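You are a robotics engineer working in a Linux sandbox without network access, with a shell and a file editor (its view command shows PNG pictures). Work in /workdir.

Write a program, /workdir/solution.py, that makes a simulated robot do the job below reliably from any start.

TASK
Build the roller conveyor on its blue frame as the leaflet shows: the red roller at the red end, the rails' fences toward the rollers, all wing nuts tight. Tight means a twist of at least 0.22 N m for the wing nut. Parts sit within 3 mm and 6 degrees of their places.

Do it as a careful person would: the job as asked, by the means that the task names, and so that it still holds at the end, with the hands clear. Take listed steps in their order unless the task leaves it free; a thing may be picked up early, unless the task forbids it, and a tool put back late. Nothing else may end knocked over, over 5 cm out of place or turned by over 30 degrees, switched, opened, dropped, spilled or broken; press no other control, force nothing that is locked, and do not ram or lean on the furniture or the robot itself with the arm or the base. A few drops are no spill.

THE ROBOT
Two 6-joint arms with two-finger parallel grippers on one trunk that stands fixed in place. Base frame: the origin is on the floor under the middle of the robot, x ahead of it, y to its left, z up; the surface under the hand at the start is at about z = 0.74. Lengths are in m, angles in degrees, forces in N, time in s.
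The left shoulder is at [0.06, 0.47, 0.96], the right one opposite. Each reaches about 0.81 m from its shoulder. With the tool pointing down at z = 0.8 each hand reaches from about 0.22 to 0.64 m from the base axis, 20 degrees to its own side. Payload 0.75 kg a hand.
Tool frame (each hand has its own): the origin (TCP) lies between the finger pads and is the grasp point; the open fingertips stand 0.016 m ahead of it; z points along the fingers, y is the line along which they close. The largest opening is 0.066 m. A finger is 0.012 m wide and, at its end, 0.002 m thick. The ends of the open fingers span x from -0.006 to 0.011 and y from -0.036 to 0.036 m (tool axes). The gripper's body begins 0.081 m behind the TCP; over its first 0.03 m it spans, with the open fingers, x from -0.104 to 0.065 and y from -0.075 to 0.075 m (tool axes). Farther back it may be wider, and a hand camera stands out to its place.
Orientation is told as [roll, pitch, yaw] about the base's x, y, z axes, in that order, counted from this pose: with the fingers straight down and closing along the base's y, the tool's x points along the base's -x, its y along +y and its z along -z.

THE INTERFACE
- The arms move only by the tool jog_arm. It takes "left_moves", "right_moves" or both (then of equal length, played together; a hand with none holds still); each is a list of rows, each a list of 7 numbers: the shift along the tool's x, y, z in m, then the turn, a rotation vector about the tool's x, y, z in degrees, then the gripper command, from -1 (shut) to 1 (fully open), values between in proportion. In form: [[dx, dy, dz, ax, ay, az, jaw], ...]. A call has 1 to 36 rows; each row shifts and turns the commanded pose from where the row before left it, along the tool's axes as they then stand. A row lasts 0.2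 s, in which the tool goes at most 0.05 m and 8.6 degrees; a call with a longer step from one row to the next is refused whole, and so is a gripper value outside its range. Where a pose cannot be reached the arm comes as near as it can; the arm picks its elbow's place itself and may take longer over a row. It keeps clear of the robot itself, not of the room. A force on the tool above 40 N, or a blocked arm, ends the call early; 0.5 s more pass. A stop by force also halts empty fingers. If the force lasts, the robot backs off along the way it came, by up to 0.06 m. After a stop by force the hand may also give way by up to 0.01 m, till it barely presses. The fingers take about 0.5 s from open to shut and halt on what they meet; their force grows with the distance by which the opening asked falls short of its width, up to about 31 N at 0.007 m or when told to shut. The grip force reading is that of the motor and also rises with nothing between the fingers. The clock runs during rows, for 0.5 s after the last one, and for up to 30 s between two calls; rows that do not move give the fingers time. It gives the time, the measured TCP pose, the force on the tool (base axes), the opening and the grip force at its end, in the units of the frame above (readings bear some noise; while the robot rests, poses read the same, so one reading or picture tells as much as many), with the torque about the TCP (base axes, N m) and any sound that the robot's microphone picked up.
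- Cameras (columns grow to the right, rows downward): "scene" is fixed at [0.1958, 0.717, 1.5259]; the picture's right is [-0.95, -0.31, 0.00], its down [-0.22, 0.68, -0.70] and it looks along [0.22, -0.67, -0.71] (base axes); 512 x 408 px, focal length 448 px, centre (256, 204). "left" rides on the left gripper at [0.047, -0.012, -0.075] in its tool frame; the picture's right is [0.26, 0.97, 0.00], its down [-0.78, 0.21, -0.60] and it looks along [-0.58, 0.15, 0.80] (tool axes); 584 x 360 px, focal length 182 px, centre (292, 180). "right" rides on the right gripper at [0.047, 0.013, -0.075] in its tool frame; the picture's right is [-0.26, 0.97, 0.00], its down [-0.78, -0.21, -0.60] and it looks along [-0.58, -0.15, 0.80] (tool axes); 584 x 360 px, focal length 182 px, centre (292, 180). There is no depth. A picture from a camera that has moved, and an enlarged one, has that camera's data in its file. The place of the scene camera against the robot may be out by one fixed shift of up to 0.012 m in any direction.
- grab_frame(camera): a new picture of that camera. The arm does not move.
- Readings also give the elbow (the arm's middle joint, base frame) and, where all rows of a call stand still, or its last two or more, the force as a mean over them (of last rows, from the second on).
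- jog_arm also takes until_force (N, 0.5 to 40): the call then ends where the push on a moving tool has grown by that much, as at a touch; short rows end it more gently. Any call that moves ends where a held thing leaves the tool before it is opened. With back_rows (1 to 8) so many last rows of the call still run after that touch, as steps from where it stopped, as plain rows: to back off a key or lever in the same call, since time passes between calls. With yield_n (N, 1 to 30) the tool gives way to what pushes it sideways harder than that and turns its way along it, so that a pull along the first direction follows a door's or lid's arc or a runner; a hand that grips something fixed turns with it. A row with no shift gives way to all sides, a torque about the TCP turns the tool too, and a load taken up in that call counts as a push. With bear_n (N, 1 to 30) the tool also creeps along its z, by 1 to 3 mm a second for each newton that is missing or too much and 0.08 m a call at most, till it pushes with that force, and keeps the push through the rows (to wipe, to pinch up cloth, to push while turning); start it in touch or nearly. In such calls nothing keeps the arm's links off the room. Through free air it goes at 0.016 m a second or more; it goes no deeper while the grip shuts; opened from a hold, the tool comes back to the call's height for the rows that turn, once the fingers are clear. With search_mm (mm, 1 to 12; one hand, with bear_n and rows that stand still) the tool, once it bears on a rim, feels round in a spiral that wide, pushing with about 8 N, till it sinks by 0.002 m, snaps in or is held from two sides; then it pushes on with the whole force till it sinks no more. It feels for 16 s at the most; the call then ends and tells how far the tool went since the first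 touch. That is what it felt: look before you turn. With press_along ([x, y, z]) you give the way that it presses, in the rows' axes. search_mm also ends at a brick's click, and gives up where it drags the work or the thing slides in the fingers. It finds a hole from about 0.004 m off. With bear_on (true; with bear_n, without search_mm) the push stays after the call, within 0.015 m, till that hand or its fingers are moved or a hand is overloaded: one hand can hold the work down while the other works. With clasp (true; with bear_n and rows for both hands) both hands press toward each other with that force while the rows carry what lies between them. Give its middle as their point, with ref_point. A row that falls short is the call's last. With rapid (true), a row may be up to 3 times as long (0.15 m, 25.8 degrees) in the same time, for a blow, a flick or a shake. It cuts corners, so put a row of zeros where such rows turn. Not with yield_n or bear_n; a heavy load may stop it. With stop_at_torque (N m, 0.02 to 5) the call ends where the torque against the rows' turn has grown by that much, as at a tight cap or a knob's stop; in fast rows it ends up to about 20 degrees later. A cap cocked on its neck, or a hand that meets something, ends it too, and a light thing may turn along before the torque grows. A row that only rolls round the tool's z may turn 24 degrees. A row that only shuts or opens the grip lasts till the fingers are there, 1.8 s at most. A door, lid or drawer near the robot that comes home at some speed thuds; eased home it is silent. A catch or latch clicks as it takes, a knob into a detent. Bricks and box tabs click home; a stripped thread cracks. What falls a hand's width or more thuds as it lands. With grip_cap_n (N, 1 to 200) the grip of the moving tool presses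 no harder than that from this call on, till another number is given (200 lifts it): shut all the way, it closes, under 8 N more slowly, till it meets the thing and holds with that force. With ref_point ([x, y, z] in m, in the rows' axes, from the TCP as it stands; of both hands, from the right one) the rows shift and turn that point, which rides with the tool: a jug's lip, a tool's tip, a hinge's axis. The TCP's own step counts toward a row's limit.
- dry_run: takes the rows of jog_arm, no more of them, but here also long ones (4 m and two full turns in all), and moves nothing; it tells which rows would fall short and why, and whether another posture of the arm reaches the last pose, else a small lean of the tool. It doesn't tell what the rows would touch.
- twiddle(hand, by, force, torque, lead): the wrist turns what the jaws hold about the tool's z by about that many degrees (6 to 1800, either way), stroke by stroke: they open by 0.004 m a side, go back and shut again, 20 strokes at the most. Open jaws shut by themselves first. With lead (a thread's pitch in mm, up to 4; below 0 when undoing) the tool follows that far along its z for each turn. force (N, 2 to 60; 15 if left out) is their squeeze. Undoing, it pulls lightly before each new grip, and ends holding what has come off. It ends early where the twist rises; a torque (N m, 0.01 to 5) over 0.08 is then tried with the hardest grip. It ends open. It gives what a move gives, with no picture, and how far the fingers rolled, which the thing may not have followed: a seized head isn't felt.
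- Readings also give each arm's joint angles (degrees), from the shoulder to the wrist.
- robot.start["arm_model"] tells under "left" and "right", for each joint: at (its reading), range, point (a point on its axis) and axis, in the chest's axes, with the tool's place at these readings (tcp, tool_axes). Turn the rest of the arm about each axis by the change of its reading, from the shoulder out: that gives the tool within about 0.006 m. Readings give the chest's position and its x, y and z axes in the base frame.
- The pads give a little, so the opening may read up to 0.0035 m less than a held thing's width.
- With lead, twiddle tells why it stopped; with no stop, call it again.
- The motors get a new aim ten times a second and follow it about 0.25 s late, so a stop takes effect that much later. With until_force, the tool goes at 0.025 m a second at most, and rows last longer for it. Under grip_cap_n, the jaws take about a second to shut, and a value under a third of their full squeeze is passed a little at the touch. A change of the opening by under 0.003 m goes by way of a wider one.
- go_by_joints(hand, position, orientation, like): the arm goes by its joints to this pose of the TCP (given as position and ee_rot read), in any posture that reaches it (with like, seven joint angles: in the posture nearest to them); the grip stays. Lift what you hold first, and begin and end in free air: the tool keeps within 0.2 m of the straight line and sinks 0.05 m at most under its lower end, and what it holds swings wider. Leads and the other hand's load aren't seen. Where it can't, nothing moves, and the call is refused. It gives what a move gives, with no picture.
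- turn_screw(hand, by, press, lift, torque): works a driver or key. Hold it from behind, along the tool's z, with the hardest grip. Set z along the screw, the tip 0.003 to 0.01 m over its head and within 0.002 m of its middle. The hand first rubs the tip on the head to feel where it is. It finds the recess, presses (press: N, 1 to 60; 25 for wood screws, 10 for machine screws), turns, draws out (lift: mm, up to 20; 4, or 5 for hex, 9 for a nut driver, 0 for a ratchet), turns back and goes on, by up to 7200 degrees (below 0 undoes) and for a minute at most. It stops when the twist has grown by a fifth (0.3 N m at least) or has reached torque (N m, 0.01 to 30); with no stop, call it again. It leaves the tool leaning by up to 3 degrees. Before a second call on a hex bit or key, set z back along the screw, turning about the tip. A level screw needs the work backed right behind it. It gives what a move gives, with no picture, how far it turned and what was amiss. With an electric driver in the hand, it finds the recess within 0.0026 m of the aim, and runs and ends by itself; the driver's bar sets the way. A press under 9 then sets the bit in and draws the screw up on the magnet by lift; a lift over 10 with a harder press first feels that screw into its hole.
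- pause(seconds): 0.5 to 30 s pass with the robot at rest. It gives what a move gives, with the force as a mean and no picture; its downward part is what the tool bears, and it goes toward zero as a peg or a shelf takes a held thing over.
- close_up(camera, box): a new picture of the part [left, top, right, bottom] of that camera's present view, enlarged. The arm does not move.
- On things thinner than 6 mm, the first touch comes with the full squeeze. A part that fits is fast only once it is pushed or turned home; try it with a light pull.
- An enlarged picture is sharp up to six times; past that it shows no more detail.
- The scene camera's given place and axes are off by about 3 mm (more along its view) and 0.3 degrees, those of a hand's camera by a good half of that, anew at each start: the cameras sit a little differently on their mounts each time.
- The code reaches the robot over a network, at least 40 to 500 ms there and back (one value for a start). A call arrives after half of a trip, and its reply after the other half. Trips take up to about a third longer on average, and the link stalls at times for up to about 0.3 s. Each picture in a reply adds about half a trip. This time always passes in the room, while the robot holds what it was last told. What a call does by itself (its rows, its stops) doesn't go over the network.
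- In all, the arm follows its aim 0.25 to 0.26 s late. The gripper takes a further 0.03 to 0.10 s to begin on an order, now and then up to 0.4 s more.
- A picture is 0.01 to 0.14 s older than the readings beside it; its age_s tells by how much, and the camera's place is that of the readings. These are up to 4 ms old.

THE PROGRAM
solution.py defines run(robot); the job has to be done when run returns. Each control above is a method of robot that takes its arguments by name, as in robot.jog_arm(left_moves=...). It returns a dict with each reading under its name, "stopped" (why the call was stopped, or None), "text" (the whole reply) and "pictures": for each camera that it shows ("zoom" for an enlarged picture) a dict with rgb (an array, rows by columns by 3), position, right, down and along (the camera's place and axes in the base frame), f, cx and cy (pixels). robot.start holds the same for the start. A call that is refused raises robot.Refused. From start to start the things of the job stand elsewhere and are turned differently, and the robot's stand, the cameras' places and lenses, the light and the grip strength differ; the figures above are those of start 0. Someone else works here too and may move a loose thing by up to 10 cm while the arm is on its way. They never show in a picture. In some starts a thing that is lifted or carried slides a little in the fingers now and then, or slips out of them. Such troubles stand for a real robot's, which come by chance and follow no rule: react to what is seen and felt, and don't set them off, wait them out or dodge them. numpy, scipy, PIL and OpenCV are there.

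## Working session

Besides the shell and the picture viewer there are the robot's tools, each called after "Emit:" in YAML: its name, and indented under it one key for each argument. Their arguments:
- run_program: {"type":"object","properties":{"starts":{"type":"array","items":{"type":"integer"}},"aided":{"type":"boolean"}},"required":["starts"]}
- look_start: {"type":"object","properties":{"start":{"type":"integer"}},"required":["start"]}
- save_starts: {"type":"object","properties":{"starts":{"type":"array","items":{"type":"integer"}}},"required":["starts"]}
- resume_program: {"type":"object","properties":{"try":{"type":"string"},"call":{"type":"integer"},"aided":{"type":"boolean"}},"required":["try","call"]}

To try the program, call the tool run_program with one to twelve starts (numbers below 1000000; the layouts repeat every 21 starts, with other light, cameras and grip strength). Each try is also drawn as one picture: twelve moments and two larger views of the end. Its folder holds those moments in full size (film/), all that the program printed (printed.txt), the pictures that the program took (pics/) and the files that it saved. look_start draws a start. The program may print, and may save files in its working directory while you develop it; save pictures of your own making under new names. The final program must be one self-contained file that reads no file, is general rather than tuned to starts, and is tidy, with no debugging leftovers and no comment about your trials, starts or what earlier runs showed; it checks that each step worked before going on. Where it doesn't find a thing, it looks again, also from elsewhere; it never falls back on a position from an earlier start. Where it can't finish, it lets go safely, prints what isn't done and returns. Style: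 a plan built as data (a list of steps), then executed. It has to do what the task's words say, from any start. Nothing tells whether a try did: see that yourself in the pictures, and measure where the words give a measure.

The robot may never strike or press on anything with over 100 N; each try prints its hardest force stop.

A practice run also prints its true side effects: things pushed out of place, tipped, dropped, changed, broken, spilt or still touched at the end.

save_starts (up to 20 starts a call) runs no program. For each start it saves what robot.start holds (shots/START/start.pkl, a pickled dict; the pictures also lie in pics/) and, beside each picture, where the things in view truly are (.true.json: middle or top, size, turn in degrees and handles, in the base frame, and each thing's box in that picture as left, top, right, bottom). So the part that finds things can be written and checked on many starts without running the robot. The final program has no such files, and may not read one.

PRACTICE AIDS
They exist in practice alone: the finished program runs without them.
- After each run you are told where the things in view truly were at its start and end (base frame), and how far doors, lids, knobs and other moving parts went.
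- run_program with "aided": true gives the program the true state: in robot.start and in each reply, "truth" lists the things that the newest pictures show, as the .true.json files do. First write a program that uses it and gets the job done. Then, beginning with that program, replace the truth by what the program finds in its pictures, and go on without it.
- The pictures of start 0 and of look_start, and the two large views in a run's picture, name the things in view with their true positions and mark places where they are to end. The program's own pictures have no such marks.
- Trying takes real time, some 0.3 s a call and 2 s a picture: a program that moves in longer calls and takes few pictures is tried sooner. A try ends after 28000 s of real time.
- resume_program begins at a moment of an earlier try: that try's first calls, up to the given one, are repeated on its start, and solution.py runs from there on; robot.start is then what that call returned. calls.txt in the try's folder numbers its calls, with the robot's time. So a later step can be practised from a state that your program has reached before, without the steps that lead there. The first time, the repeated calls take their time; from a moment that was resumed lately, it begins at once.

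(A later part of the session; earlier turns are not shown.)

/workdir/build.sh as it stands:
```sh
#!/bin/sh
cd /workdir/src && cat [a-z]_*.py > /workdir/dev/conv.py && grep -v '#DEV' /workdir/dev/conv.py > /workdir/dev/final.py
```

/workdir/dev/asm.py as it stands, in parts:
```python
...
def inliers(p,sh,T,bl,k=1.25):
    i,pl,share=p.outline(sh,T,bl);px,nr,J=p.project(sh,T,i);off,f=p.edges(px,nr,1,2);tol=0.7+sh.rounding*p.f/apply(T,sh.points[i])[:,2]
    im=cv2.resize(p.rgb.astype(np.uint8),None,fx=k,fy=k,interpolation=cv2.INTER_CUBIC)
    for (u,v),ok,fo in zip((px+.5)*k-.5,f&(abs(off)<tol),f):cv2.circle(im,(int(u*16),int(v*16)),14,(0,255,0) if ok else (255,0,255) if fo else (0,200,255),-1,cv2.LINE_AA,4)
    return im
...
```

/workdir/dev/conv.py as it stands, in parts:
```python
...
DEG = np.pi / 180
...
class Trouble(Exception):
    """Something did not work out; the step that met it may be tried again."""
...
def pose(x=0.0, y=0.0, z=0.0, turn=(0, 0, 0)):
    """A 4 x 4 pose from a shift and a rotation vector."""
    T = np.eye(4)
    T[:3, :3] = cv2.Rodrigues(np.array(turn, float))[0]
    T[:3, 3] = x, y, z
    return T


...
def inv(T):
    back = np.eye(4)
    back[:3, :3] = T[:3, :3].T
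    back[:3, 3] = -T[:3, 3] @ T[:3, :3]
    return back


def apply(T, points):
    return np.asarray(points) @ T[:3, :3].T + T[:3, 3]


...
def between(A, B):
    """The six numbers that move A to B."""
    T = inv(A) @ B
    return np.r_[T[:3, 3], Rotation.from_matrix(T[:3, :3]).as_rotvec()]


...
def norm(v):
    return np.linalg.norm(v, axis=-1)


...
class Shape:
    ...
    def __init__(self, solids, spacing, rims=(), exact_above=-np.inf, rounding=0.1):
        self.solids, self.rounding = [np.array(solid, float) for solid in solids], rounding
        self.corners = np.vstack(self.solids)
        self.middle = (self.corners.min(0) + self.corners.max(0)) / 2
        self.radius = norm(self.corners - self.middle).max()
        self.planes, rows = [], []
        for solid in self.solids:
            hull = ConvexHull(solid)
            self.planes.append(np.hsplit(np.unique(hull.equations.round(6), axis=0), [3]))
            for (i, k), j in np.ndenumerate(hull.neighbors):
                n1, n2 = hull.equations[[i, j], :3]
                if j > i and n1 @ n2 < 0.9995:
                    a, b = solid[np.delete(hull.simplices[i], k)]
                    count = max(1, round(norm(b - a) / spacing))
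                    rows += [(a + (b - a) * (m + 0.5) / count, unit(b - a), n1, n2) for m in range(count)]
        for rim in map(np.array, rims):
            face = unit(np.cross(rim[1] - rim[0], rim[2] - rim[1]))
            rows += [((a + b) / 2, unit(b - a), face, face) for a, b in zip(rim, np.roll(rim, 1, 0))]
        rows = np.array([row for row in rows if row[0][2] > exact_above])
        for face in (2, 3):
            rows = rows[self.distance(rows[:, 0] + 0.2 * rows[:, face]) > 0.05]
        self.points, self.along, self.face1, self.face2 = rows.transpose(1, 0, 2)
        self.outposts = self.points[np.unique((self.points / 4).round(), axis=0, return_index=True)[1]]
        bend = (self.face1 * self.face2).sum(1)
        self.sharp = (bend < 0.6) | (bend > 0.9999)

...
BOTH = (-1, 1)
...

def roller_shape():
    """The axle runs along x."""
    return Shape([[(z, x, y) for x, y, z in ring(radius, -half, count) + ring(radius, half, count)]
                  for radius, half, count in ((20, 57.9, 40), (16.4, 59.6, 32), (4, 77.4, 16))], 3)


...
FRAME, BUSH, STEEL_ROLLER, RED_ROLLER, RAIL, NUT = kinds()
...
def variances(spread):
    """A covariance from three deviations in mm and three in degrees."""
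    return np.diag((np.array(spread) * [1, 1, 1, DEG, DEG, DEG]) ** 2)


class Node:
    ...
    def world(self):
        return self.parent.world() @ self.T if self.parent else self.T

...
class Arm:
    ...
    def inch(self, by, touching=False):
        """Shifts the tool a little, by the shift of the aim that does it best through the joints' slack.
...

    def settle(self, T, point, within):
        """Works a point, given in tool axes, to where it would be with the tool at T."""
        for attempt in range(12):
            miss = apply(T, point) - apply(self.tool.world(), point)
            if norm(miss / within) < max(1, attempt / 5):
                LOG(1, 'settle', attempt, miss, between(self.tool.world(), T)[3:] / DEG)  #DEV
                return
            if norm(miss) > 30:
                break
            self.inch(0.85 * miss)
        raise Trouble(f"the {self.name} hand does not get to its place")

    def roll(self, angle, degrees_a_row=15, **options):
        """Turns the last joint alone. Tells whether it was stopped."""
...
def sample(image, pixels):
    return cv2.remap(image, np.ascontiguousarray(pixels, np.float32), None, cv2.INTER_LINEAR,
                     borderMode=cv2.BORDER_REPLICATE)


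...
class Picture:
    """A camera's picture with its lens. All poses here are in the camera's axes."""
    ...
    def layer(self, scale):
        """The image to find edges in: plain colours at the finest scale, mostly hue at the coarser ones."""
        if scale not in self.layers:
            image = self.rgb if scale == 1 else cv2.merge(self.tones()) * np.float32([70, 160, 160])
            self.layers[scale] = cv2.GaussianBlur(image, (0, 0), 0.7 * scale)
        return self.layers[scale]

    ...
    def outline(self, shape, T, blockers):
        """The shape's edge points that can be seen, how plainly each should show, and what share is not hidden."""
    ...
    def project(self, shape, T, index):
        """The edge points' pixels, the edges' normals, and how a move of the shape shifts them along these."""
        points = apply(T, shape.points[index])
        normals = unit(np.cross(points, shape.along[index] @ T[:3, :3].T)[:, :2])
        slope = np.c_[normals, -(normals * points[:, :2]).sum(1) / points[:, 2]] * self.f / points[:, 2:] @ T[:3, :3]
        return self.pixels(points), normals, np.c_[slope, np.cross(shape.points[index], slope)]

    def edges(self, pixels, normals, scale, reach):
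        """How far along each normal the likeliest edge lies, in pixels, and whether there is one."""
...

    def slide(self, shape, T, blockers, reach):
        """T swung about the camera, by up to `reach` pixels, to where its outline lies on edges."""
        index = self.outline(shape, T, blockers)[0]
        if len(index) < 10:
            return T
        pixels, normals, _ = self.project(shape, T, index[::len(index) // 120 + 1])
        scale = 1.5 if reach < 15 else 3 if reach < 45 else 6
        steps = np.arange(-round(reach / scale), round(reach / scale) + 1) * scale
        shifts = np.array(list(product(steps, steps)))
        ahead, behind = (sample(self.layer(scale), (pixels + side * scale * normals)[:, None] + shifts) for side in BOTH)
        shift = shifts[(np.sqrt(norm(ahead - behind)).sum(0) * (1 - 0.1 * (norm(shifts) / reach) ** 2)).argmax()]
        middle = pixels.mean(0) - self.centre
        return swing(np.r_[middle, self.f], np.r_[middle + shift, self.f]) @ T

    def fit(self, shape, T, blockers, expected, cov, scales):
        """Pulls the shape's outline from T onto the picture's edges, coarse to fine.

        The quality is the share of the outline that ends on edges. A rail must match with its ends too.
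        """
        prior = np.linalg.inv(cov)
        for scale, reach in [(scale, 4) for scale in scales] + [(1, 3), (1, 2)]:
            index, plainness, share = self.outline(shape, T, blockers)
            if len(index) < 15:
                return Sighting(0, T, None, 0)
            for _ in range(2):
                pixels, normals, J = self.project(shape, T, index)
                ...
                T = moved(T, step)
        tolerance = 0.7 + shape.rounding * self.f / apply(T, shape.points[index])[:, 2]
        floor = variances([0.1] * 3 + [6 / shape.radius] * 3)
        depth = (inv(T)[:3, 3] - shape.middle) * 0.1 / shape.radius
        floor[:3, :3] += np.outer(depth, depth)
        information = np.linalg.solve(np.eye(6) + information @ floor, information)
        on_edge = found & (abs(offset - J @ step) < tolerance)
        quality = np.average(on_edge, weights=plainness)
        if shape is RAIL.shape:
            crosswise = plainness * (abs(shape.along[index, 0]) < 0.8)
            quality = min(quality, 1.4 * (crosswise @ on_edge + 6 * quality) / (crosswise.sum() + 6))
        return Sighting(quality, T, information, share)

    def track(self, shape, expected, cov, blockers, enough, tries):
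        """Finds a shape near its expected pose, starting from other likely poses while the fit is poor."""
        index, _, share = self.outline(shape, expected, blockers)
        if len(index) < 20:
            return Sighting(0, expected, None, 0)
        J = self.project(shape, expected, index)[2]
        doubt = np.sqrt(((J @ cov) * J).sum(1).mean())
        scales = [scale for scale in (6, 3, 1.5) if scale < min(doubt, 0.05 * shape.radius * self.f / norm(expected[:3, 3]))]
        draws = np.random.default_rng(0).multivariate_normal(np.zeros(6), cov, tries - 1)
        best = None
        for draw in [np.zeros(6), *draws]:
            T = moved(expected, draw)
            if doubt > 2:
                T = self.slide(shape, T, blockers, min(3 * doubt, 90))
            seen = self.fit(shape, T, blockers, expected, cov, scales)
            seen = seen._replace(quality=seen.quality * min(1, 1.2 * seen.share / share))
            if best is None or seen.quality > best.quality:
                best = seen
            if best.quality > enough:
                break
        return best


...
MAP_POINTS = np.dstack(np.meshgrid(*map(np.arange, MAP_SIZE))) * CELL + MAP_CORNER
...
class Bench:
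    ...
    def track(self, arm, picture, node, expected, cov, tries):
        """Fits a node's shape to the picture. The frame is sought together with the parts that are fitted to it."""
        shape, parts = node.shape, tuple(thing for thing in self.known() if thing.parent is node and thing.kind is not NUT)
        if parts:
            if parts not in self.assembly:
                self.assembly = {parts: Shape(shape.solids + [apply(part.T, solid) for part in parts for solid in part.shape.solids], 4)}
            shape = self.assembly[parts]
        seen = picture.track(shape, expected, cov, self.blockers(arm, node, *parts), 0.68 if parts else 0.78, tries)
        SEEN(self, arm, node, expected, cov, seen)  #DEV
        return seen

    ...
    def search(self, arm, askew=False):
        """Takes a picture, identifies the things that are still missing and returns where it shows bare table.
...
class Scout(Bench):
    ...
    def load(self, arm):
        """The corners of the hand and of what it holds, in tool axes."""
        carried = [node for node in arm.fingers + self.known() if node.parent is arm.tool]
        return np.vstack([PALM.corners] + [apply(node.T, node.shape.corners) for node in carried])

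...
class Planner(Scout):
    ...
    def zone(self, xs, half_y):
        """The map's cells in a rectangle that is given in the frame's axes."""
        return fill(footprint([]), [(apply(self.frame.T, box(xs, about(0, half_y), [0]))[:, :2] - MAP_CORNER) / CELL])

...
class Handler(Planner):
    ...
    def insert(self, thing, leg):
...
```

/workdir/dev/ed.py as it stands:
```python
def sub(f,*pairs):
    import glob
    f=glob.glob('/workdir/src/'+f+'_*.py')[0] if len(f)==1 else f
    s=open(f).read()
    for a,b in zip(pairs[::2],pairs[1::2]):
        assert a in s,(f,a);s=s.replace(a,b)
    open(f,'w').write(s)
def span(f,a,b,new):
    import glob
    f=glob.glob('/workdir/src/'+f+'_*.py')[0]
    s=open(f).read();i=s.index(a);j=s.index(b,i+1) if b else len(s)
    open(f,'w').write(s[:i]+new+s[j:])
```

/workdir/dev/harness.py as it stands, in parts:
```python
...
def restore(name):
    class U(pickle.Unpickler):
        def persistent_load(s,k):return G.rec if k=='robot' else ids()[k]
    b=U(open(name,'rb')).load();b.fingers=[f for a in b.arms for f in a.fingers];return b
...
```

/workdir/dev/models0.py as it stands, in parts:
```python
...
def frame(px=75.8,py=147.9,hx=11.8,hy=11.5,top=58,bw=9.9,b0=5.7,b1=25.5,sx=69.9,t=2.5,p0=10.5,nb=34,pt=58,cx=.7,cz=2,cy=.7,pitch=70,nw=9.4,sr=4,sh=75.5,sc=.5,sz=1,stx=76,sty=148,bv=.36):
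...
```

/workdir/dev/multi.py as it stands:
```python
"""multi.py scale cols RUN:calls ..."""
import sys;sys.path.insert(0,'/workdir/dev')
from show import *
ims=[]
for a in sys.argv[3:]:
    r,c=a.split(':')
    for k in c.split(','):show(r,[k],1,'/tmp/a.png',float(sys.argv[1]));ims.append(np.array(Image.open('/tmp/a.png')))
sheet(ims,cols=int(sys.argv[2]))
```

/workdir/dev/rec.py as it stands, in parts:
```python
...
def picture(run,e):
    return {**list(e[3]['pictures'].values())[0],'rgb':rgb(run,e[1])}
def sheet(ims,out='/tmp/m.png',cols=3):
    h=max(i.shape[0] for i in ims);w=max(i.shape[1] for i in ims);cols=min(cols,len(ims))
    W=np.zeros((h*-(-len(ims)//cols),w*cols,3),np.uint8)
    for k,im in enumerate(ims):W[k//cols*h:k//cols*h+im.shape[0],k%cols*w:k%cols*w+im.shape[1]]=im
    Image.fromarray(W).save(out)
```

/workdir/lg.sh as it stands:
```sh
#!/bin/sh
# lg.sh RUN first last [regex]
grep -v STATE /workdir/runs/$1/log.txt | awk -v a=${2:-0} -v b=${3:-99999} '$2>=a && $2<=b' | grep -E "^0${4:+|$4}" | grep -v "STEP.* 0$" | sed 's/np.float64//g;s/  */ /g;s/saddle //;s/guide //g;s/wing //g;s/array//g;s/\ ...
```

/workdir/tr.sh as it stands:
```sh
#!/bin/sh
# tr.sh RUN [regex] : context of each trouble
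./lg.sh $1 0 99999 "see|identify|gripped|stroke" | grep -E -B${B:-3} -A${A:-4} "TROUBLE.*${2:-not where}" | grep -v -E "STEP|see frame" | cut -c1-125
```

View /tmp/m.png

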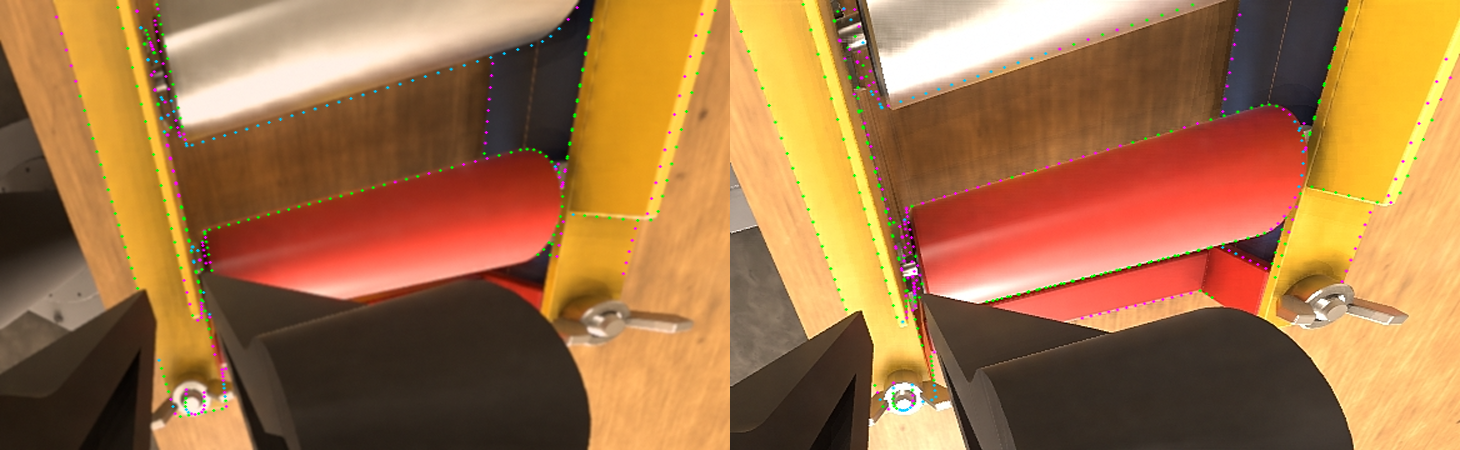

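```bash
cd /workdir && ./lg.sh 024_start30 605 648 "see|gripped|down|inch|settle" | cut -c1-120; ./lg.sh 024_start37 0 9999 "see|inch|settle|down" | grep -B16 "TROUBLE the left" | cut -c1-120; python dev/asm.py 024_start30:627 024_start30:645
```

```text
605 975s inch [-0.11 0.43 -7 ] cmd [-0.61 1.93 -10.75] went [0.16 -0.75 -3.78] F [2.0, -2.0, 0.2]
605 975s down [-0.31 1.23 -15.62] [-0.64 -0.22 -0.3 ] [2 -2 0.2]
606 977s inch [-0.31 1.23 -7 ] cmd [3.69 3.73 -8.25] went [-0.29 0.91 -7.11] F [-1.5, 1.3, 0.7]
606 977s down [0.02 0.28 -8.57] [-0.74 -0.25 -0.33] [-1.5 1.3 0.7]
607 978s inch [0.02 0.28 -6.64] cmd [0.02 -2.72 -6.64] went [-0.65 -0.94 -7.93] F [-4.4, 7.1, 1.7]
607 978s down [0.73 1.17 -0.62] [-0.46 0.01 -0.17] [-4.4 7.1 1.7]
608 980s inch [0.73 1.17 -4.62] cmd [0.73 2.17 -2.12] went [0.52 -0.19 0.08] F [-1.3, 0.5, 2.2]
608 980s down [0.19 1.37 -0.73] [-0.56 -0.09 -0.12] [-1.3 0.5 2.2]
609 980s see red roller q 0.78 sh 0.75 chi 0 [-0.1 0 -0.1] [0.3 -0.3 -0.1]
610 982s inch [0 0 1] cmd [0 -3.5 3.5] went [0.46 -0.02 -0.38] F [-9.1, 14.3, 0.3]
613 985s see red roller q 0.78 sh 0.81 chi 0 [-0.2 1 -0.2] [0 0.1 0.3]
613 985s fitted steel roller [-0.21 1 0.06 0 0.09 0.26]
613 985s pick steel roller [458 244 35] left cost 0.23 lean 0 w 40 to [418 7 50]
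616 992s see red roller q 0.68 sh 0.79 chi 1 [1 1.1 0.4] [0 -0 -0.1]
616 992s settle 0 [-1.21 1 -3.91] [0.1 0.63 0.01]
618 994s see red roller q 0.67 sh 0.73 chi 1 [0.2 0.3 0.2] [-0 -0 0]
619 996s inch [3.22 -0.65 0.71] cmd [7.72 0.35 3.21] went [3.92 -1.42 0.91] F [-7.5, 3.7, 1.9]
619 996s settle 1 [-0.06 0.58 -0.1 ] [-0.92 -0.14 -0.22]
620 997s gripped 39.40 31.60
622 999s see red roller q 0.74 sh 0.69 chi 0 [0.2 -0 -0.1] [-0.2 0.5 -0.1]
624 1006s see red roller q 0.70 sh 0.69 chi 1 [0 0.1 0.1] [0 -0.1 0.2]
625 1006s see frame q 0.81 sh 0.23 chi 3 [-0.4 -1.3 0.6] [0.1 0.1 -0.2]
626 1008s settle 0 [-0.86 0.48 -1.17] [-0.47 0.09 0.15]
627 1008s see red roller q 0.53 sh 0.68 chi 1 [-0.1 0 0.2] [0 -0.7 0.4]
628 1008s see frame q 0.78 sh 0.22 chi 1 [-0.2 0.1 0 ] [0.1 0.1 -0.1]
630 1011s inch [-1.39 0.79 -2.78] cmd [0.61 -1.21 0.97] went [-0.82 0.68 -2.57] F [-5.2, 9.1, 2.9]
631 1012s inch [-0.66 0.17 -0.61] cmd [-1.66 1.17 1.89] went [-0.1 0.2 -0.5] F [8.6, -7.5, 3.4]
632 1014s inch [-0.58 0 -0.18] cmd [0.42 -1 -0.18] went [-0.01 0.38 0.02] F [-0.1, 1.1, 1.7]
633 1015s inch [-0.55 -0.32 -0.21] cmd [-0.55 -0.32 -0.21] went [-0.11 0.11 -0.01] F [0.5, 0.8, 3.0]
634 1016s inch [-0.46 -0.41 -0.21] cmd [-0.46 -0.41 -0.21] went [-0.2 -0 -0.1] F [-0.5, 3.8, 1.5]
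635 1017s inch [-0.29 -0.41 -0.13] cmd [0.21 -0.91 -1.38] went [-0.1 -0 -0 ] F [-6.1, 9.3, 2.8]
635 1017s settle 6 [-0.24 -0.48 -0.16] [0.11 -0.15 0.63]
636 1019s inch [-0.24 -0.48 -4.96] cmd [-0.24 -0.98 -4.96] went [0.72 -0.59 -3.58] F [-4.2, 9.1, 4.0]
636 1019s down [-0.94 0.09 -15.68] [0.33 0.19 -0.95] [-4.2 9.1 4 ]
637 1021s inch [-0.94 0.09 -4 ] cmd [-1.44 1.59 1 ] went [0.21 0.02 -1.52] F [6.9, -6.8, 6.0]
637 1021s down [-1.17 0.08 -14.16] [0.33 0.08 -0.94] [6.9 -6.8 6 ]
638 1022s inch [-1.17 0.08 -2.4 ] cmd [0.33 0.08 1.35] went [-0.2 0.1 -0 ] F [8.3, -7.7, 3.7]
638 1022s down [-0.97 -0.02 -14.16] [0.33 0.08 -0.94] [8.3 -7.7 3.7]
639 1024s inch [-1.45 -0.03 -4.24] cmd [-0.95 -0.03 -2.99] went [-0.85 -0.7 -1.62] F [4.6, -3.1, 1.6]
639 1024s down [-0.13 0.71 -12.55] [0.14 -0.01 -0.94] [4.6 -3.1 1.6]
640 1026s inch [-0.13 0.71 -5.92] cmd [4.37 4.71 -8.42] went [-0.21 -0.91 -4.53] F [1.7, -3.0, 3.2]
640 1026s down [0.07 1.63 -8.05] [-0.29 -0.12 -0.44] [1.7 -3 3.2]
641 1028s inch [0.07 1.63 -4.64] cmd [2.07 -1.87 -2.14] went [-0.29 -0.35 -5.21] F [-2.1, 2.6, 3.2]
641 1028s down [0.45 1.91 -2.86] [0.02 0.28 -0.41] [-2.1 2.6 3.2]
642 1029s inch [0.45 1.91 -6.86] cmd [-1.55 1.91 -8.11] went [0.42 -0.58 -4.91] F [3.3, -4.5, 3.3]
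642 1029s down [-0.02 2.55 2.02] [-0.48 -0.15 -0.58] [3.3 -4.5 3.3]
643 1031s inch [-0.02 2.55 -1.98] cmd [1.98 -1.45 0.52] went [-0.22 -0.14 -1.83] F [2.4, -3.7, 3.1]
643 1031s down [0.27 2.62 3.83] [-0.19 0.2 -0.33] [2.4 -3.7 3.1]
644 1033s inch [0.27 2.62 -0.17] cmd [0.27 -0.88 4.83] went [-0.5 1.78 0.22] F [1.3, -1.5, 0.8]
644 1033s down [0.8 0.73 3.59] [0.52 0.39 -0.26] [1.3 -1.5 0.8]
645 1033s see red roller q 0.15 sh 0.68 chi 0 [0 0 -0.1] [-0 -0.4 -0.1]
645 1033s see red roller q 0.50 sh 0.74 chi 7 [1.4 0.4 -1.4] [-0.1 -25.5 1.4]
645 1033s TROUBLE the steel roller is not seen in the fingers
645 1033s STEP 12 lay a steel roller into its bushes 1
647 1041s see red roller q 0.65 sh 0.78 chi 9 [0.4 -0.1 0.5] [-0.1 -29.8 0.5]
728 1266s inch [1.25 -1.29 0.82] cmd [-1.75 -5.29 0.82] went [1.28 -1.21 0.89] F [-8.7, 8.2, -1.0]
728 1266s settle 2 [0.19 -0.33 0.08] [0.34 -0.78 -0.18]
729 1266s see red roller q 0.91 sh 0.72 chi 0 [-0 -0 0.1] [0.4 0.1 -0 ]
730 1266s see frame q 0.90 sh 0.21 chi 1 [-0.5 0.2 -0.2] [0 -0 0.1]
732 1270s inch [-0.35 -0.68 1.51] cmd [-0.85 -0.68 1.51] went [-1.33 1.26 0.19] F [4.1, -3.1, -5.7]
733 1272s inch [0.83 -1.78 1.34] cmd [2.33 -2.78 -4.91] went [2 -2.27 2.39] F [-5.1, 5.7, -3.3]
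734 1273s inch [-0.91 0.17 -0.68] cmd [-2.41 1.17 3.07] went [-0.39 -0.69 0.1 ] F [7.1, -4.8, -4.5]
735 1274s inch [-0.58 0.77 -0.76] cmd [-0.08 0.77 0.49] went [-0.2 -0 0.1] F [5.7, -3.4, -3.5]
736 1275s inch [-0.41 0.77 -0.84] cmd [2.59 4.27 1.66] went [0.39 0.89 0.2 ] F [6.0, -6.4, -5.0]
737 1276s inch [-0.74 0.01 -1 ] cmd [-3.74 -3.99 -1 ] went [-0.2 0.29 0.11] F [5.6, -4.0, -5.5]
738 1278s inch [-0.56 -0.24 -1.1 ] cmd [-0.56 -0.24 -1.1 ] went [0.21 -0.29 0.1 ] F [6.2, -3.7, -4.8]
739 1279s inch [-0.75 0.02 -1.18] cmd [-0.75 0.02 -1.18] went [-0.59 -1.09 -0.5 ] F [9.3, -6.1, -4.9]
740 1280s inch [-0.26 0.95 -0.74] cmd [2.74 4.45 0.51] went [-1.47 1.19 -2.52] F [8.4, -8.1, -6.2]
741 1282s inch [1.01 -0.08 1.4 ] cmd [2.51 -1.08 -1.1 ] went [-0.41 0.49 0.09] F [-0.5, 0.3, -4.7]
742 1283s inch [1.37 -0.51 1.31] cmd [0.87 -0.01 -1.19] went [0.4 -0 0.3] F [-3.6, 1.3, -4.8]
743 1284s inch [1.03 -0.5 1.06] cmd [-0.47 -1.5 -0.19] went [0.3 0.01 0.49] F [-1.2, 1.1, -3.2]
743 1284s TROUBLE the left hand does not get to its place
```

View /tmp/m.png

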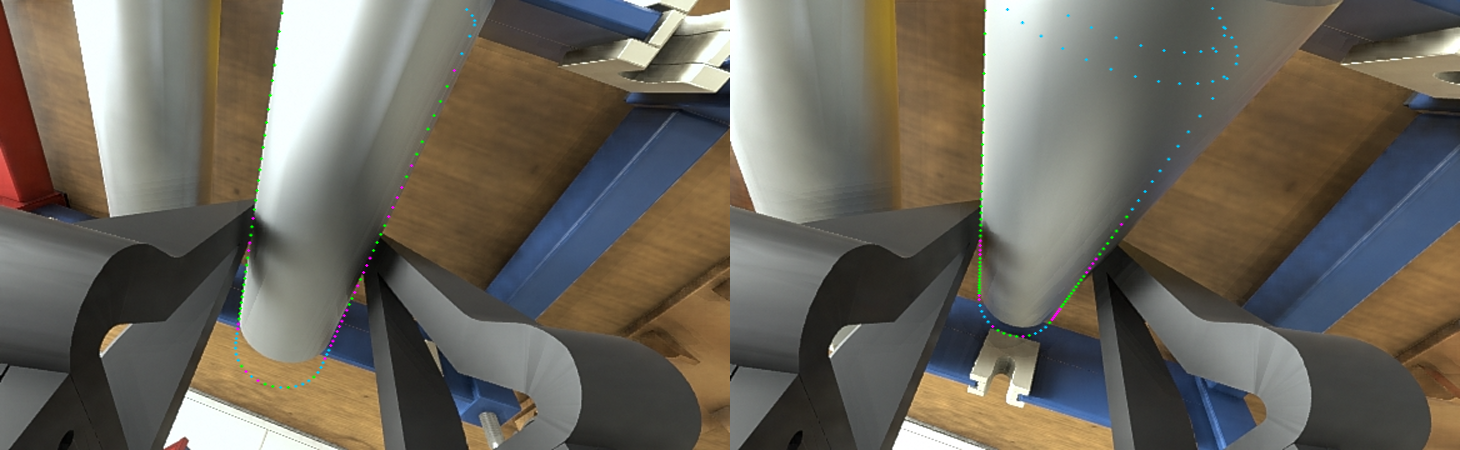

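```bash
cd /workdir && ./lg.sh 024_start30 0 130 "identify.*roller" | cut -c1-120; python - <<'EOF'
import sys;sys.path.insert(0,'/workdir/dev')
from asm import *
ims=[]
for run,n,box in(('022_start10',700,(190,0,400,360)),('022_start10',609,(190,0,400,360)),('022_start13',602,(180,0,390,360)),('024_start30',616,(180,0,390,360))):
    L=load(run);p=Picture(picture(run,[e for e in L if e[1]==n and e[0] in('grab_frame','close_up')][0]));k=[e for e in L if e[1]==n and e[0]=='fit'][-1][2]
    im=inliers(p,SHAPES[k['kind']],k['T'],[(SHAPES[s],T) for s,T in k['blockers']],1.7);ims.append(im[:,int(box[0]*1.7):int(box[2]*1.7)])
sheet(ims,cols=4)
EOF
```

```text
14 26s identify steel roller [453 225 35] up [0 0 1] [0.62 0.62 0.63] sh 0.95 other 0 6
15 26s identify steel roller [654 -87 35] up [0 0 1] [0.26 0.41 0.42] sh 0.91 other 0 6
16 26s identify steel roller [657 6 35] up [0 0 1] [0.43 0.43 0.44] sh 0.67 other 0 6
17 26s identify steel roller [687 -66 35] up [0 0 1] [0.17 0.19 0.21] sh 1.00 other 0 6
35 46s identify steel roller [354 -324 35] up [0 0 1] [0.19 0.21 0.22] sh 1.00 other 0 6
36 46s identify steel roller [309 198 35] up [0 0 1] [0.37 0.38 0.38] sh 0.97 other 0 6
37 46s identify steel roller [336 -414 35] up [0 0 1] [0.12 0.12 0.12] sh 1.00 other 0 6
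38 46s identify steel roller [432 -447 35] up [0 0 1] [0.31 0.31 0.31] sh 1.00 other 0 6
48 64s identify steel roller [522 -474 35] up [0 0 1] [0.3 0.32 0.32] sh 1.00 other 0 6
49 64s identify steel roller [354 -474 35] up [0 0 1] [0.31 0.31 0.31] sh 1.00 other 0 6
50 64s identify steel roller [222 -273 35] up [0 0 1] [0.29 0.29 0.3 ] sh 1.00 other 0 6
51 64s identify steel roller [222 -378 35] up [0 0 1] [0.32 0.33 0.33] sh 1.00 other 0 6
54 72s identify steel roller [222 -405 35] up [0 0 1] [0.3 0.3 0.3] sh 1.00 other 0 6
55 72s identify steel roller [279 -507 35] up [0 0 1] [0.04 0.05 0.06] sh 1.00 other 0 6
56 72s identify steel roller [234 -480 35] up [0 0 1] [0.11 0.12 0.12] sh 0.86 other 0 6
59 80s identify steel roller [486 -462 35] up [0 0 1] [0.28 0.28 0.28] sh 1.00 other 0 6
60 80s identify steel roller [744 -459 35] up [0 0 1] [0.28 0.28 0.34] sh 0.74 other 0 6
61 80s identify steel roller [738 -195 35] up [0 0 1] [0.4 0.42 0.43] sh 0.82 other 0 6
62 80s identify steel roller [561 -486 35] up [0 0 1] [0.08 0.09 0.1 ] sh 0.98 other 0 6
65 87s identify steel roller [660 -132 35] up [0 0 1] [0.36 0.37 0.37] sh 1.00 other 0 6
66 87s identify steel roller [636 -462 35] up [0 0 1] [0.28 0.28 0.29] sh 1.00 other 0 6
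67 87s identify steel roller [675 -207 35] up [0 0 1] [0.17 0.17 0.2 ] sh 0.84 other 0 6
68 87s identify steel roller [708 -486 35] up [0 0 1] [0.06 0.06 0.07] sh 1.00 other 0 6
71 95s identify steel roller [657 -117 35] up [0 0 1] [0.36 0.36 0.36] sh 1.00 other 0 6
72 95s identify steel roller [663 -24 35] up [0 0 1] [0.18 0.18 0.21] sh 0.97 other 0 6
73 95s identify steel roller [693 -138 35] up [0 0 1] [0.17 0.17 0.19] sh 1.00 other 0 6
74 95s identify steel roller [675 -201 35] up [0 0 1] [0.16 0.17 0.18] sh 0.84 other 0 6
88 128s identify steel roller [531 258 35] up [0 0 1] [0.88 0.88 0.88] sh 1.00 other 0 6
89 128s identify steel roller [663 39 35] up [0 0 1] [0.35 0.35 0.35] sh 1.00 other 0 6
92 133s identify red roller [384 264 35] up [0 0 1] [0.83 0.83 0.83] sh 1.00 other 0 6
93 133s identify steel roller [312 261 35] up [0 0 1] [0.74 0.74 0.74] sh 1.00 other 0 6
103 154s draw -88 strain [1.06] [0.14] [('rail', ([376., -19]), ([264., -24]))]
103 154s pick rail [376 -19 0] right cost 0.02 lean 0 w 3 to [264 -24 0]
122 193s slide -88 [((0.041444574322269986), ([0.01, -1 , 0 , 0 , -0 , -1 ])), ((0.03144176070307523), ([-0.01, 1 , -0 ,
```

View /tmp/m.png

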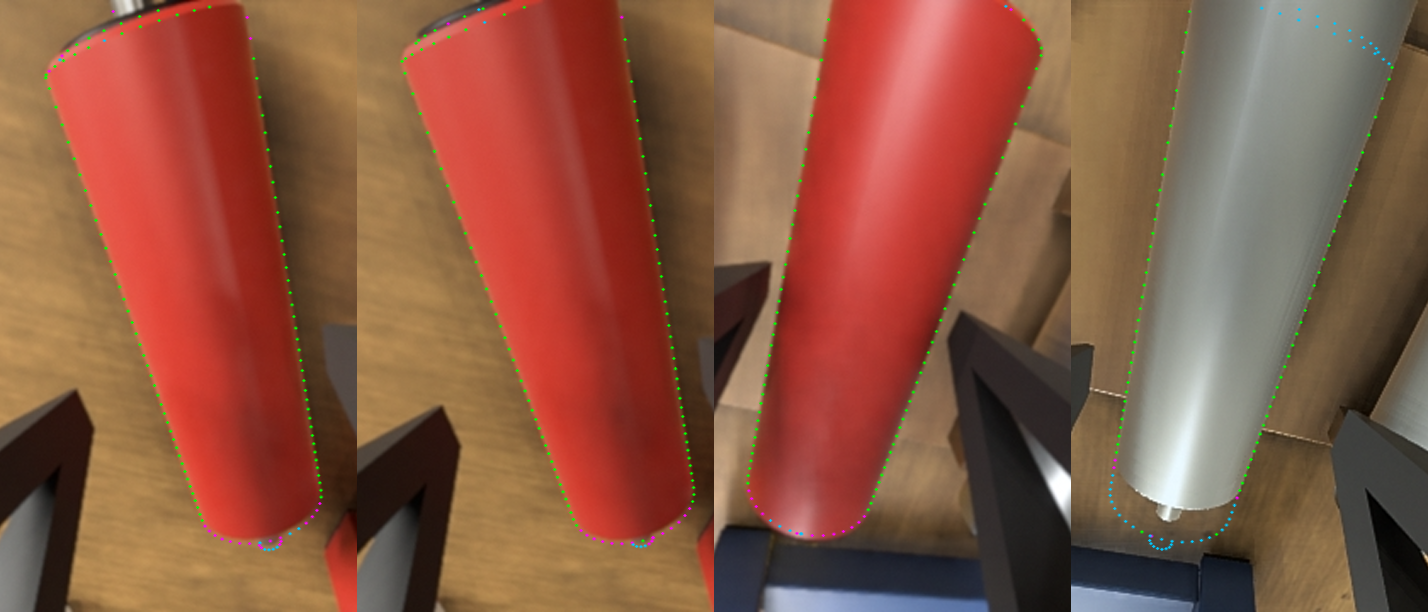

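```bash
cd /workdir && export OMP_NUM_THREADS=1 && cat > /tmp/e6.py <<'EOF'
import sys;sys.path.insert(0,'/workdir/dev')
from ed import *
sub('a','''        self.radius = norm(self.corners - self.middle).max()
''','''        self.radius = norm(self.corners - self.middle).max()
        self.slender = np.ptp(self.corners[:, 0]) > 3 * np.ptp(self.corners[:, 1])
''')
sub('e','''        if shape is RAIL.shape:
''','''        if shape.slender:
''','A rail must match with its ends too.','A slender part must match with its ends too.',
'''        ahead, behind = (sample(self.layer(scale), (pixels + side * scale * normals)[:, None] + shifts) for side in BOTH)
        shift = shifts[(np.sqrt(norm(ahead - behind)).sum(0) * (1 - 0.1 * (norm(shifts) / reach) ** 2)).argmax()]
''','''        contrast = self.contrast(pixels + shifts[:, None], normals, scale).sum(1)
        shift = shifts[(contrast * (1 - 0.1 * (norm(shifts) / reach) ** 2)).argmax()]
''','''    def slide(self, shape''','''    def contrast(self, pixels, normals, scale):
        ahead, behind = (sample(self.layer(scale), pixels + side * scale * normals) for side in BOTH)
        return np.sqrt(norm(ahead - behind))

    def slide(self, shape''','''    def fit(self, shape''','''    def slide_lengthwise(self, shape, T, blockers, reach):
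        """T shifted along the shape, by up to `reach` mm, to where its ends lie on edges."""
        index, plainness, _ = self.outline(shape, T, blockers)
        crosswise = abs(shape.along[index, 0]) < 0.8
        if crosswise.sum() < 8:
            return T
        poses = [T @ pose(x=x) for x in np.linspace(-reach, reach, 81)]
        pixels = self.pixels(np.array([apply(there, shape.points[index[crosswise]]) for there in poses]))
        contrast = self.contrast(pixels, self.project(shape, T, index[crosswise])[1], 1.5)
        return poses[(contrast @ plainness[crosswise]).argmax()]

    def fit(self, shape''','''            seen = self.fit(shape, T, blockers, expected, cov, scales)
''','''            seen = self.fit(shape, T, blockers, expected, cov, scales)
            if shape.slender:
                T = self.slide_lengthwise(shape, seen.T, blockers, 2 + 5 * np.sqrt(cov[0, 0]))
                seen = max(seen, self.fit(shape, T, blockers, expected, cov, scales[-1:]), key=lambda seen: seen.quality)
''')
sub('f','''for solid in part.shape.solids], 4)}''','''for solid in part.shape.solids], 4, rounding=0.5)}''')
span('d','    def settle','    def roll','''    def settle(self, T, point, within):
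        """Works a point, given in tool axes, to where it would be with the tool at T. Patience widens the tolerance."""
        for patience in (1, 1, 1, 1, 1, 1, 1.2, 1.4, 1.6, 1.8, 2, 2.3, 2.6, 3, 3.5, 4):
            miss = apply(T, point) - apply(self.tool.world(), point)
            if norm(miss / within) < patience:
                LOG(1, 'settle', patience, miss, between(self.tool.world(), T)[3:] / DEG)  #DEV
                return
            if norm(miss) > 30:
                break
            self.inch(0.85 * miss)
        raise Trouble(f"the {self.name} hand does not get to its place")

''')
EOF
python /tmp/e6.py && ./build.sh && cat > dev/retrack.py <<'EOF'
"""retrack.py regex RUN... : tracks again from the recorded expected poses"""
import sys;sys.path.insert(0,'/workdir/dev')
from asm import *
import collections
R=collections.defaultdict(list)
for run in sys.argv[2:]:
    L=load(run);pics={e[1]:e for e in L if e[0] in('grab_frame','close_up')}
    for e in L:
        if e[0]=='fit' and e[2]['quality']>.4 and re.search(sys.argv[1],e[2]['kind']):
            n=e[1];k=e[2];p=Picture(picture(run,pics[n]));sh=SHAPES[k['kind']];T=k['T'];bl=[(SHAPES[s],T) for s,T in k['blockers']]
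            key='id' if 'identify' in k['tag'] else 'held' if k.get('held') else 'free'
            s=p.track(sh,T,variances({'id':(6,2,1,1,1,1),'held':(.5,.2,.5,.6,1,.6),'free':(1.3,1.3,.5,.3,.3,1)}[key]),bl,.78,2)
            R[(k['kind'],key)].append((k['quality'],s.quality,between(T,s.T)[0],run[9:],n))
for key,v in sorted(R.items()):
    a=np.array([x[:3] for x in v])
    print(key,len(v),'old',np.percentile(a[:,0],[2,10,50]),'new',np.percentile(a[:,1],[2,10,50]))
    f=lambda j:'%.2f>%.2f dx%.1f %s:%d'%v[j]
    print('  worse',[f(j) for j in np.argsort(a[:,1]-a[:,0])[:7] if v[j][1]<.6])
    print('  moved',[f(j) for j in np.argsort(-abs(a[:,2]))[:5] if abs(v[j][2])>1])
EOF
python dev/retrack.py 'roller|rail' 024_start{30,23,28} > /tmp/d1.txt & python dev/retrack.py 'roller' 024_start{20,21,24,27,34,35} > /tmp/d2.txt; wait; cat /tmp/d1.txt /tmp/d2.txt
```

```text
('guide rail', 'free') 36 old [0.51 0.76 0.95] new [0.51 0.75 0.96]
  worse ['0.44>0.43 dx-0.0 28:129']
  moved []
('guide rail', 'held') 34 old [0.75 0.86 0.96] new [0.76 0.85 0.96]
  worse []
  moved []
('guide rail', 'id') 9 old [0.61 0.67 0.91] new [0.61 0.67 0.91]
  worse ['0.60>0.60 dx0.0 28:37']
  moved []
('red roller', 'free') 72 old [0.67 0.74 0.92] new [0.25 0.55 0.92]
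  worse ['0.71>0.26 dx0.2 30:657', '0.67>0.23 dx0.1 30:618', '0.74>0.31 dx0.5 30:726', '0.68>0.26 dx0.5 30:616', '0.69>0.32 dx0.5 30:660', '0.91>0.54 dx0.6 30:567', '0.60>0.25 dx-0.0 30:652']
  moved ['0.85>0.73 dx1.1 23:809']
('red roller', 'held') 77 old [0.47 0.57 0.87] new [0.3  0.41 0.89]
  worse ['0.70>0.31 dx0.1 30:731', '0.75>0.38 dx0.2 30:733', '0.66>0.31 dx0.1 30:663', '0.59>0.27 dx-0.0 30:693', '0.65>0.36 dx0.1 30:647', '0.69>0.43 dx0.0 30:686', '0.56>0.30 dx0.0 30:704']
  moved []
('red roller', 'id') 4 old [0.62 0.65 0.8 ] new [0.8  0.82 0.85]
  worse []
  moved ['0.61>0.92 dx12.2 28:14']
('steel roller', 'id') 14 old [0.41 0.42 0.73] new [0.22 0.3  0.8 ]
  worse ['0.44>0.19 dx-0.4 30:16', '0.42>0.28 dx0.9 30:15', '0.48>0.34 dx-16.8 28:94', '0.43>0.38 dx-11.3 30:61']
  moved ['0.48>0.34 dx-16.8 28:94', '0.63>0.90 dx13.4 30:14', '0.43>0.38 dx-11.3 30:61']
('red roller', 'free') 150 old [0.7  0.79 0.89] new [0.68 0.81 0.91]
  worse ['0.80>0.52 dx0.1 34:1493', '0.78>0.55 dx-0.0 34:1456']
  moved ['0.87>0.87 dx-1.5 21:1384', '0.85>0.97 dx-1.4 20:638', '0.58>0.68 dx1.3 35:717', '0.73>0.89 dx-1.3 27:578', '0.78>0.89 dx1.2 27:674']
('red roller', 'held') 113 old [0.76 0.82 0.9 ] new [0.76 0.83 0.9 ]
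  worse ['0.42>0.40 dx0.1 34:687']
  moved []
('red roller', 'id') 6 old [0.66 0.71 0.84] new [0.77 0.78 0.88]
  worse []
  moved ['0.64>0.93 dx3.1 35:14']
('steel roller', 'id') 35 old [0.41 0.42 0.7 ] new [0.16 0.22 0.78]
  worse ['0.57>0.24 dx0.0 35:41', '0.50>0.17 dx0.0 35:118', '0.46>0.17 dx0.0 21:39', '0.41>0.15 dx0.0 21:38', '0.52>0.29 dx-1.4 21:82', '0.54>0.32 dx-18.0 35:122', '0.42>0.22 dx0.1 34:106']
  moved ['0.52>0.88 dx25.6 35:133', '0.51>0.81 dx-20.8 35:112', '0.54>0.32 dx-18.0 35:122', '0.42>0.38 dx13.7 27:15', '0.41>0.22 dx-1.8 24:77']
```

```bash
cd /workdir && export OMP_NUM_THREADS=1 && python - <<'EOF'
import sys;sys.path.insert(0,'/workdir/dev')
from harness import *
b=restore('runs/024_start37/state_end.pkl');d=apply(inv(b.frame.T),b.home)[0]-15
print(b.frame.T[:2,3],d,MAP_POINTS[b.table>0][:,0].min(),(b.zone((-88,d+88),163)&b.cradle).sum())
EOF
./lg.sh 024_start23 0 9999 "see|gripped|identify|down|settle" | grep -B9 -A12 "TROUBLE the right arm" | cut -c1-140;  B=4 A=5 ./tr.sh 024_start23 "rail is not"; B=4 A=5 ./tr.sh 024_start28 "rail is not"
```

```text
[333.27 120.85] 160.71843171515684 243.0 0
419 709s pick bush [656 -44 0] right cost 9.40 lean 50 w 26 to [354 -30 0]
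422 717s see bush q 0.92 sh 1.00 chi 4 [-1.4 0.6 1.3] [0 0.1 0.6]
422 717s settle 0 [-0.12 -2.13 0.59] [0.25 0.26 -1.5 ]
424 719s see bush q 0.88 sh 1.00 chi 0 [0.2 0.1 0.2] [0 0.1 -0.1]
424 719s settle 0 [0.41 0.32 0.92] [-0.05 -0.34 -0.06]
425 722s gripped 27.60 33.20
427 723s see bush q 0.89 sh 0.92 chi 1 [-0.2 -0.4 0.3] [-0.1 0.1 -0.2]
429 731s see bush q 0.18 sh 0.86 chi 0 [-0.1 -0.1 0.2] [0.3 0 0.2]
429 731s see bush q 0.96 sh 0.88 chi 17 [0.6 1.7 -1.7] [10.2 -1.2 -19 ]
431 736s TROUBLE the right arm was stopped: stopped in row 4 (right hand): the force on the tool passed its limit at 40 N (the readings are 
431 736s STEP 7 set a bush into its notch 1
433 742s see bush q 0.93 sh 0.86 chi 0 [-0 -0.3 -0.1] [0 -0.1 -0.2]
438 750s see bush q 0.94 sh 1.00 chi 8 [-1 -1.8 1.7] [-0.1 -0 -3.6]
441 756s see frame q 0.74 sh 0.83 chi 1 [-0.4 0.6 -0.2] [-0.2 0 -0.1]
441 756s pick bush [660 -43 1] right cost 9.57 lean 50 w 26 to [354 -30 0]
443 763s see bush q 0.96 sh 1.00 chi 2 [0 1.1 -0.4] [0 -0 -1.2]
443 763s settle 0 [0.33 -2.3 -1.61] [1.12 -0.31 -0.16]
445 766s see bush q 0.91 sh 1.00 chi 3 [-0.6 -0.5 -0.3] [0 0 -0.1]
448 770s settle 3 [-0.09 -0.39 -0.45] [0.21 0.03 0.55]
449 772s gripped 27.60 32.80
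451 774s see bush q 0.94 sh 0.93 chi 0 [-0.1 -0.4 0 ] [0 -0.2 -1.1]
453 782s see bush q 0.95 sh 0.93 chi 1 [0.2 0.2 0 ] [-0 -0.1 0.4]
129 221s see rail q 0.65 sh 0.68 chi 1 [1.2 0.3 0.5] [0 -0 -0.1]
129 221s pick rail [379 91 0] left cost 1.05 lean 10 w 3 to [633 276 0]
132 226s see rail q 0.10 sh 0.65 chi 2 [0 1.8 0 ] [0 -0 -0.4]
132 226s see rail q 0.10 sh 0.43 chi 3 [0.7 5.2 0.2] [0.5 -0.2 -3.7]
132 226s TROUBLE the rail is not where it was thought to be
138 236s identify rail [324 75 0] up [0 0 1] [0.99 0.99 0.99] sh 1.00 other 0.26 12
138 236s draw -128 strain [0.32] [0.14] [('rail', ([325., 79]), ([633., 276]))]
129 187s see rail q 0.44 sh 0.36 chi 2 [-0 -1.9 -0 ] [-0 -0 -0.1]
129 187s see rail q 0.93 sh 0.36 chi 1 [-0.7 -2.6 0.3] [-1.3 0.7 0 ]
132 190s see rail q 0.82 sh 0.42 chi 11 [1.6 -1.2 -3.3] [-1.1 -0.4 -0.1]
136 196s gripped 0.10 25.00
137 197s TROUBLE the rail is not where it was thought to be
143 205s identify rail [288 -6 0] up [0 0 1] [0.91 0.91 0.91] sh 1.00 other 0.41 12
143 205s draw -128 strain [0.55] [0.04] [('rail', ([290., -2]), ([261., 132])), ('rail', ([363., -100]), ([261., -204]))]
```

```bash
cd /workdir && export OMP_NUM_THREADS=1 && ./lg.sh 024_start28 0 130 "identify.*rail" | cut -c1-140; grep -h "identify guide" runs/024_*/log.txt | sed -E 's/.*\[[^]]* ([0-9.]+) *\] sh ([0-9.]+).*/\1\/\2/' | sort -n | tr '\n' ' '; python dev/multi.py .85 3 024_start28:37,129,132
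```

```text
36 48s identify rail [357 -93 0] up [0 0 1] [0.94 0.94 0.94] sh 1.00 other 0 6
37 48s identify rail [285 -6 0] up [0 0 1] [0.6 0.6 0.6] sh 1.00 other 0 6
38 48s identify rail [351 -267 0] up [0 0 1] [0.2 0.21 0.21] sh 0.74 other 0 6
53 68s identify rail [291 -183 0] up [0 0 1] [0.26 0.26 0.28] sh 0.82 other 0 6
116 158s identify rail [288 6 0] up [0 0 1] [0.69 0.69 0.69] sh 1.00 other 0 6
127 178s draw -128 strain [0.53] [0.04] [('rail', ([289., -1]), ([261., 132])), ('rail', ([363., -100]), ([261., -204]))]
127 178s pick rail [289 -1 0] left cost 0.22 lean 0 w 3 to [261 132 0]
0.18/0.83 0.2/0.63 0.21/0.74 0.22/0.86 0.23/0.75 0.25/1.00 0.28/0.73 0.28/0.82 0.29/0.77 0.33/0.69 0.37/0.35 0.41/0.99 0.54/1.00 0.6/0.77 0.6/1.00 0.64/1.00 0.69/1.00 0.72/0.09 0.73/1.00 0.8/0.44 0.82/1.00 0.87/0.89 0.87/1.00 0.89/1.00 0.89/1.00 0.91/0.89 0.91/0.93 0.91/1.00 0.91/1.00 0.91/1.00 0.92/0.97 0.92/1.00 0.92/1.00 0.94/1.00 0.94/1.00 0.95/0.38 0.96/0.38 0.96/1.00 0.97/1.00 0.98/1.00 0.99/0.98 0.99/1.00 0.99/1.00 1./1.00 
```

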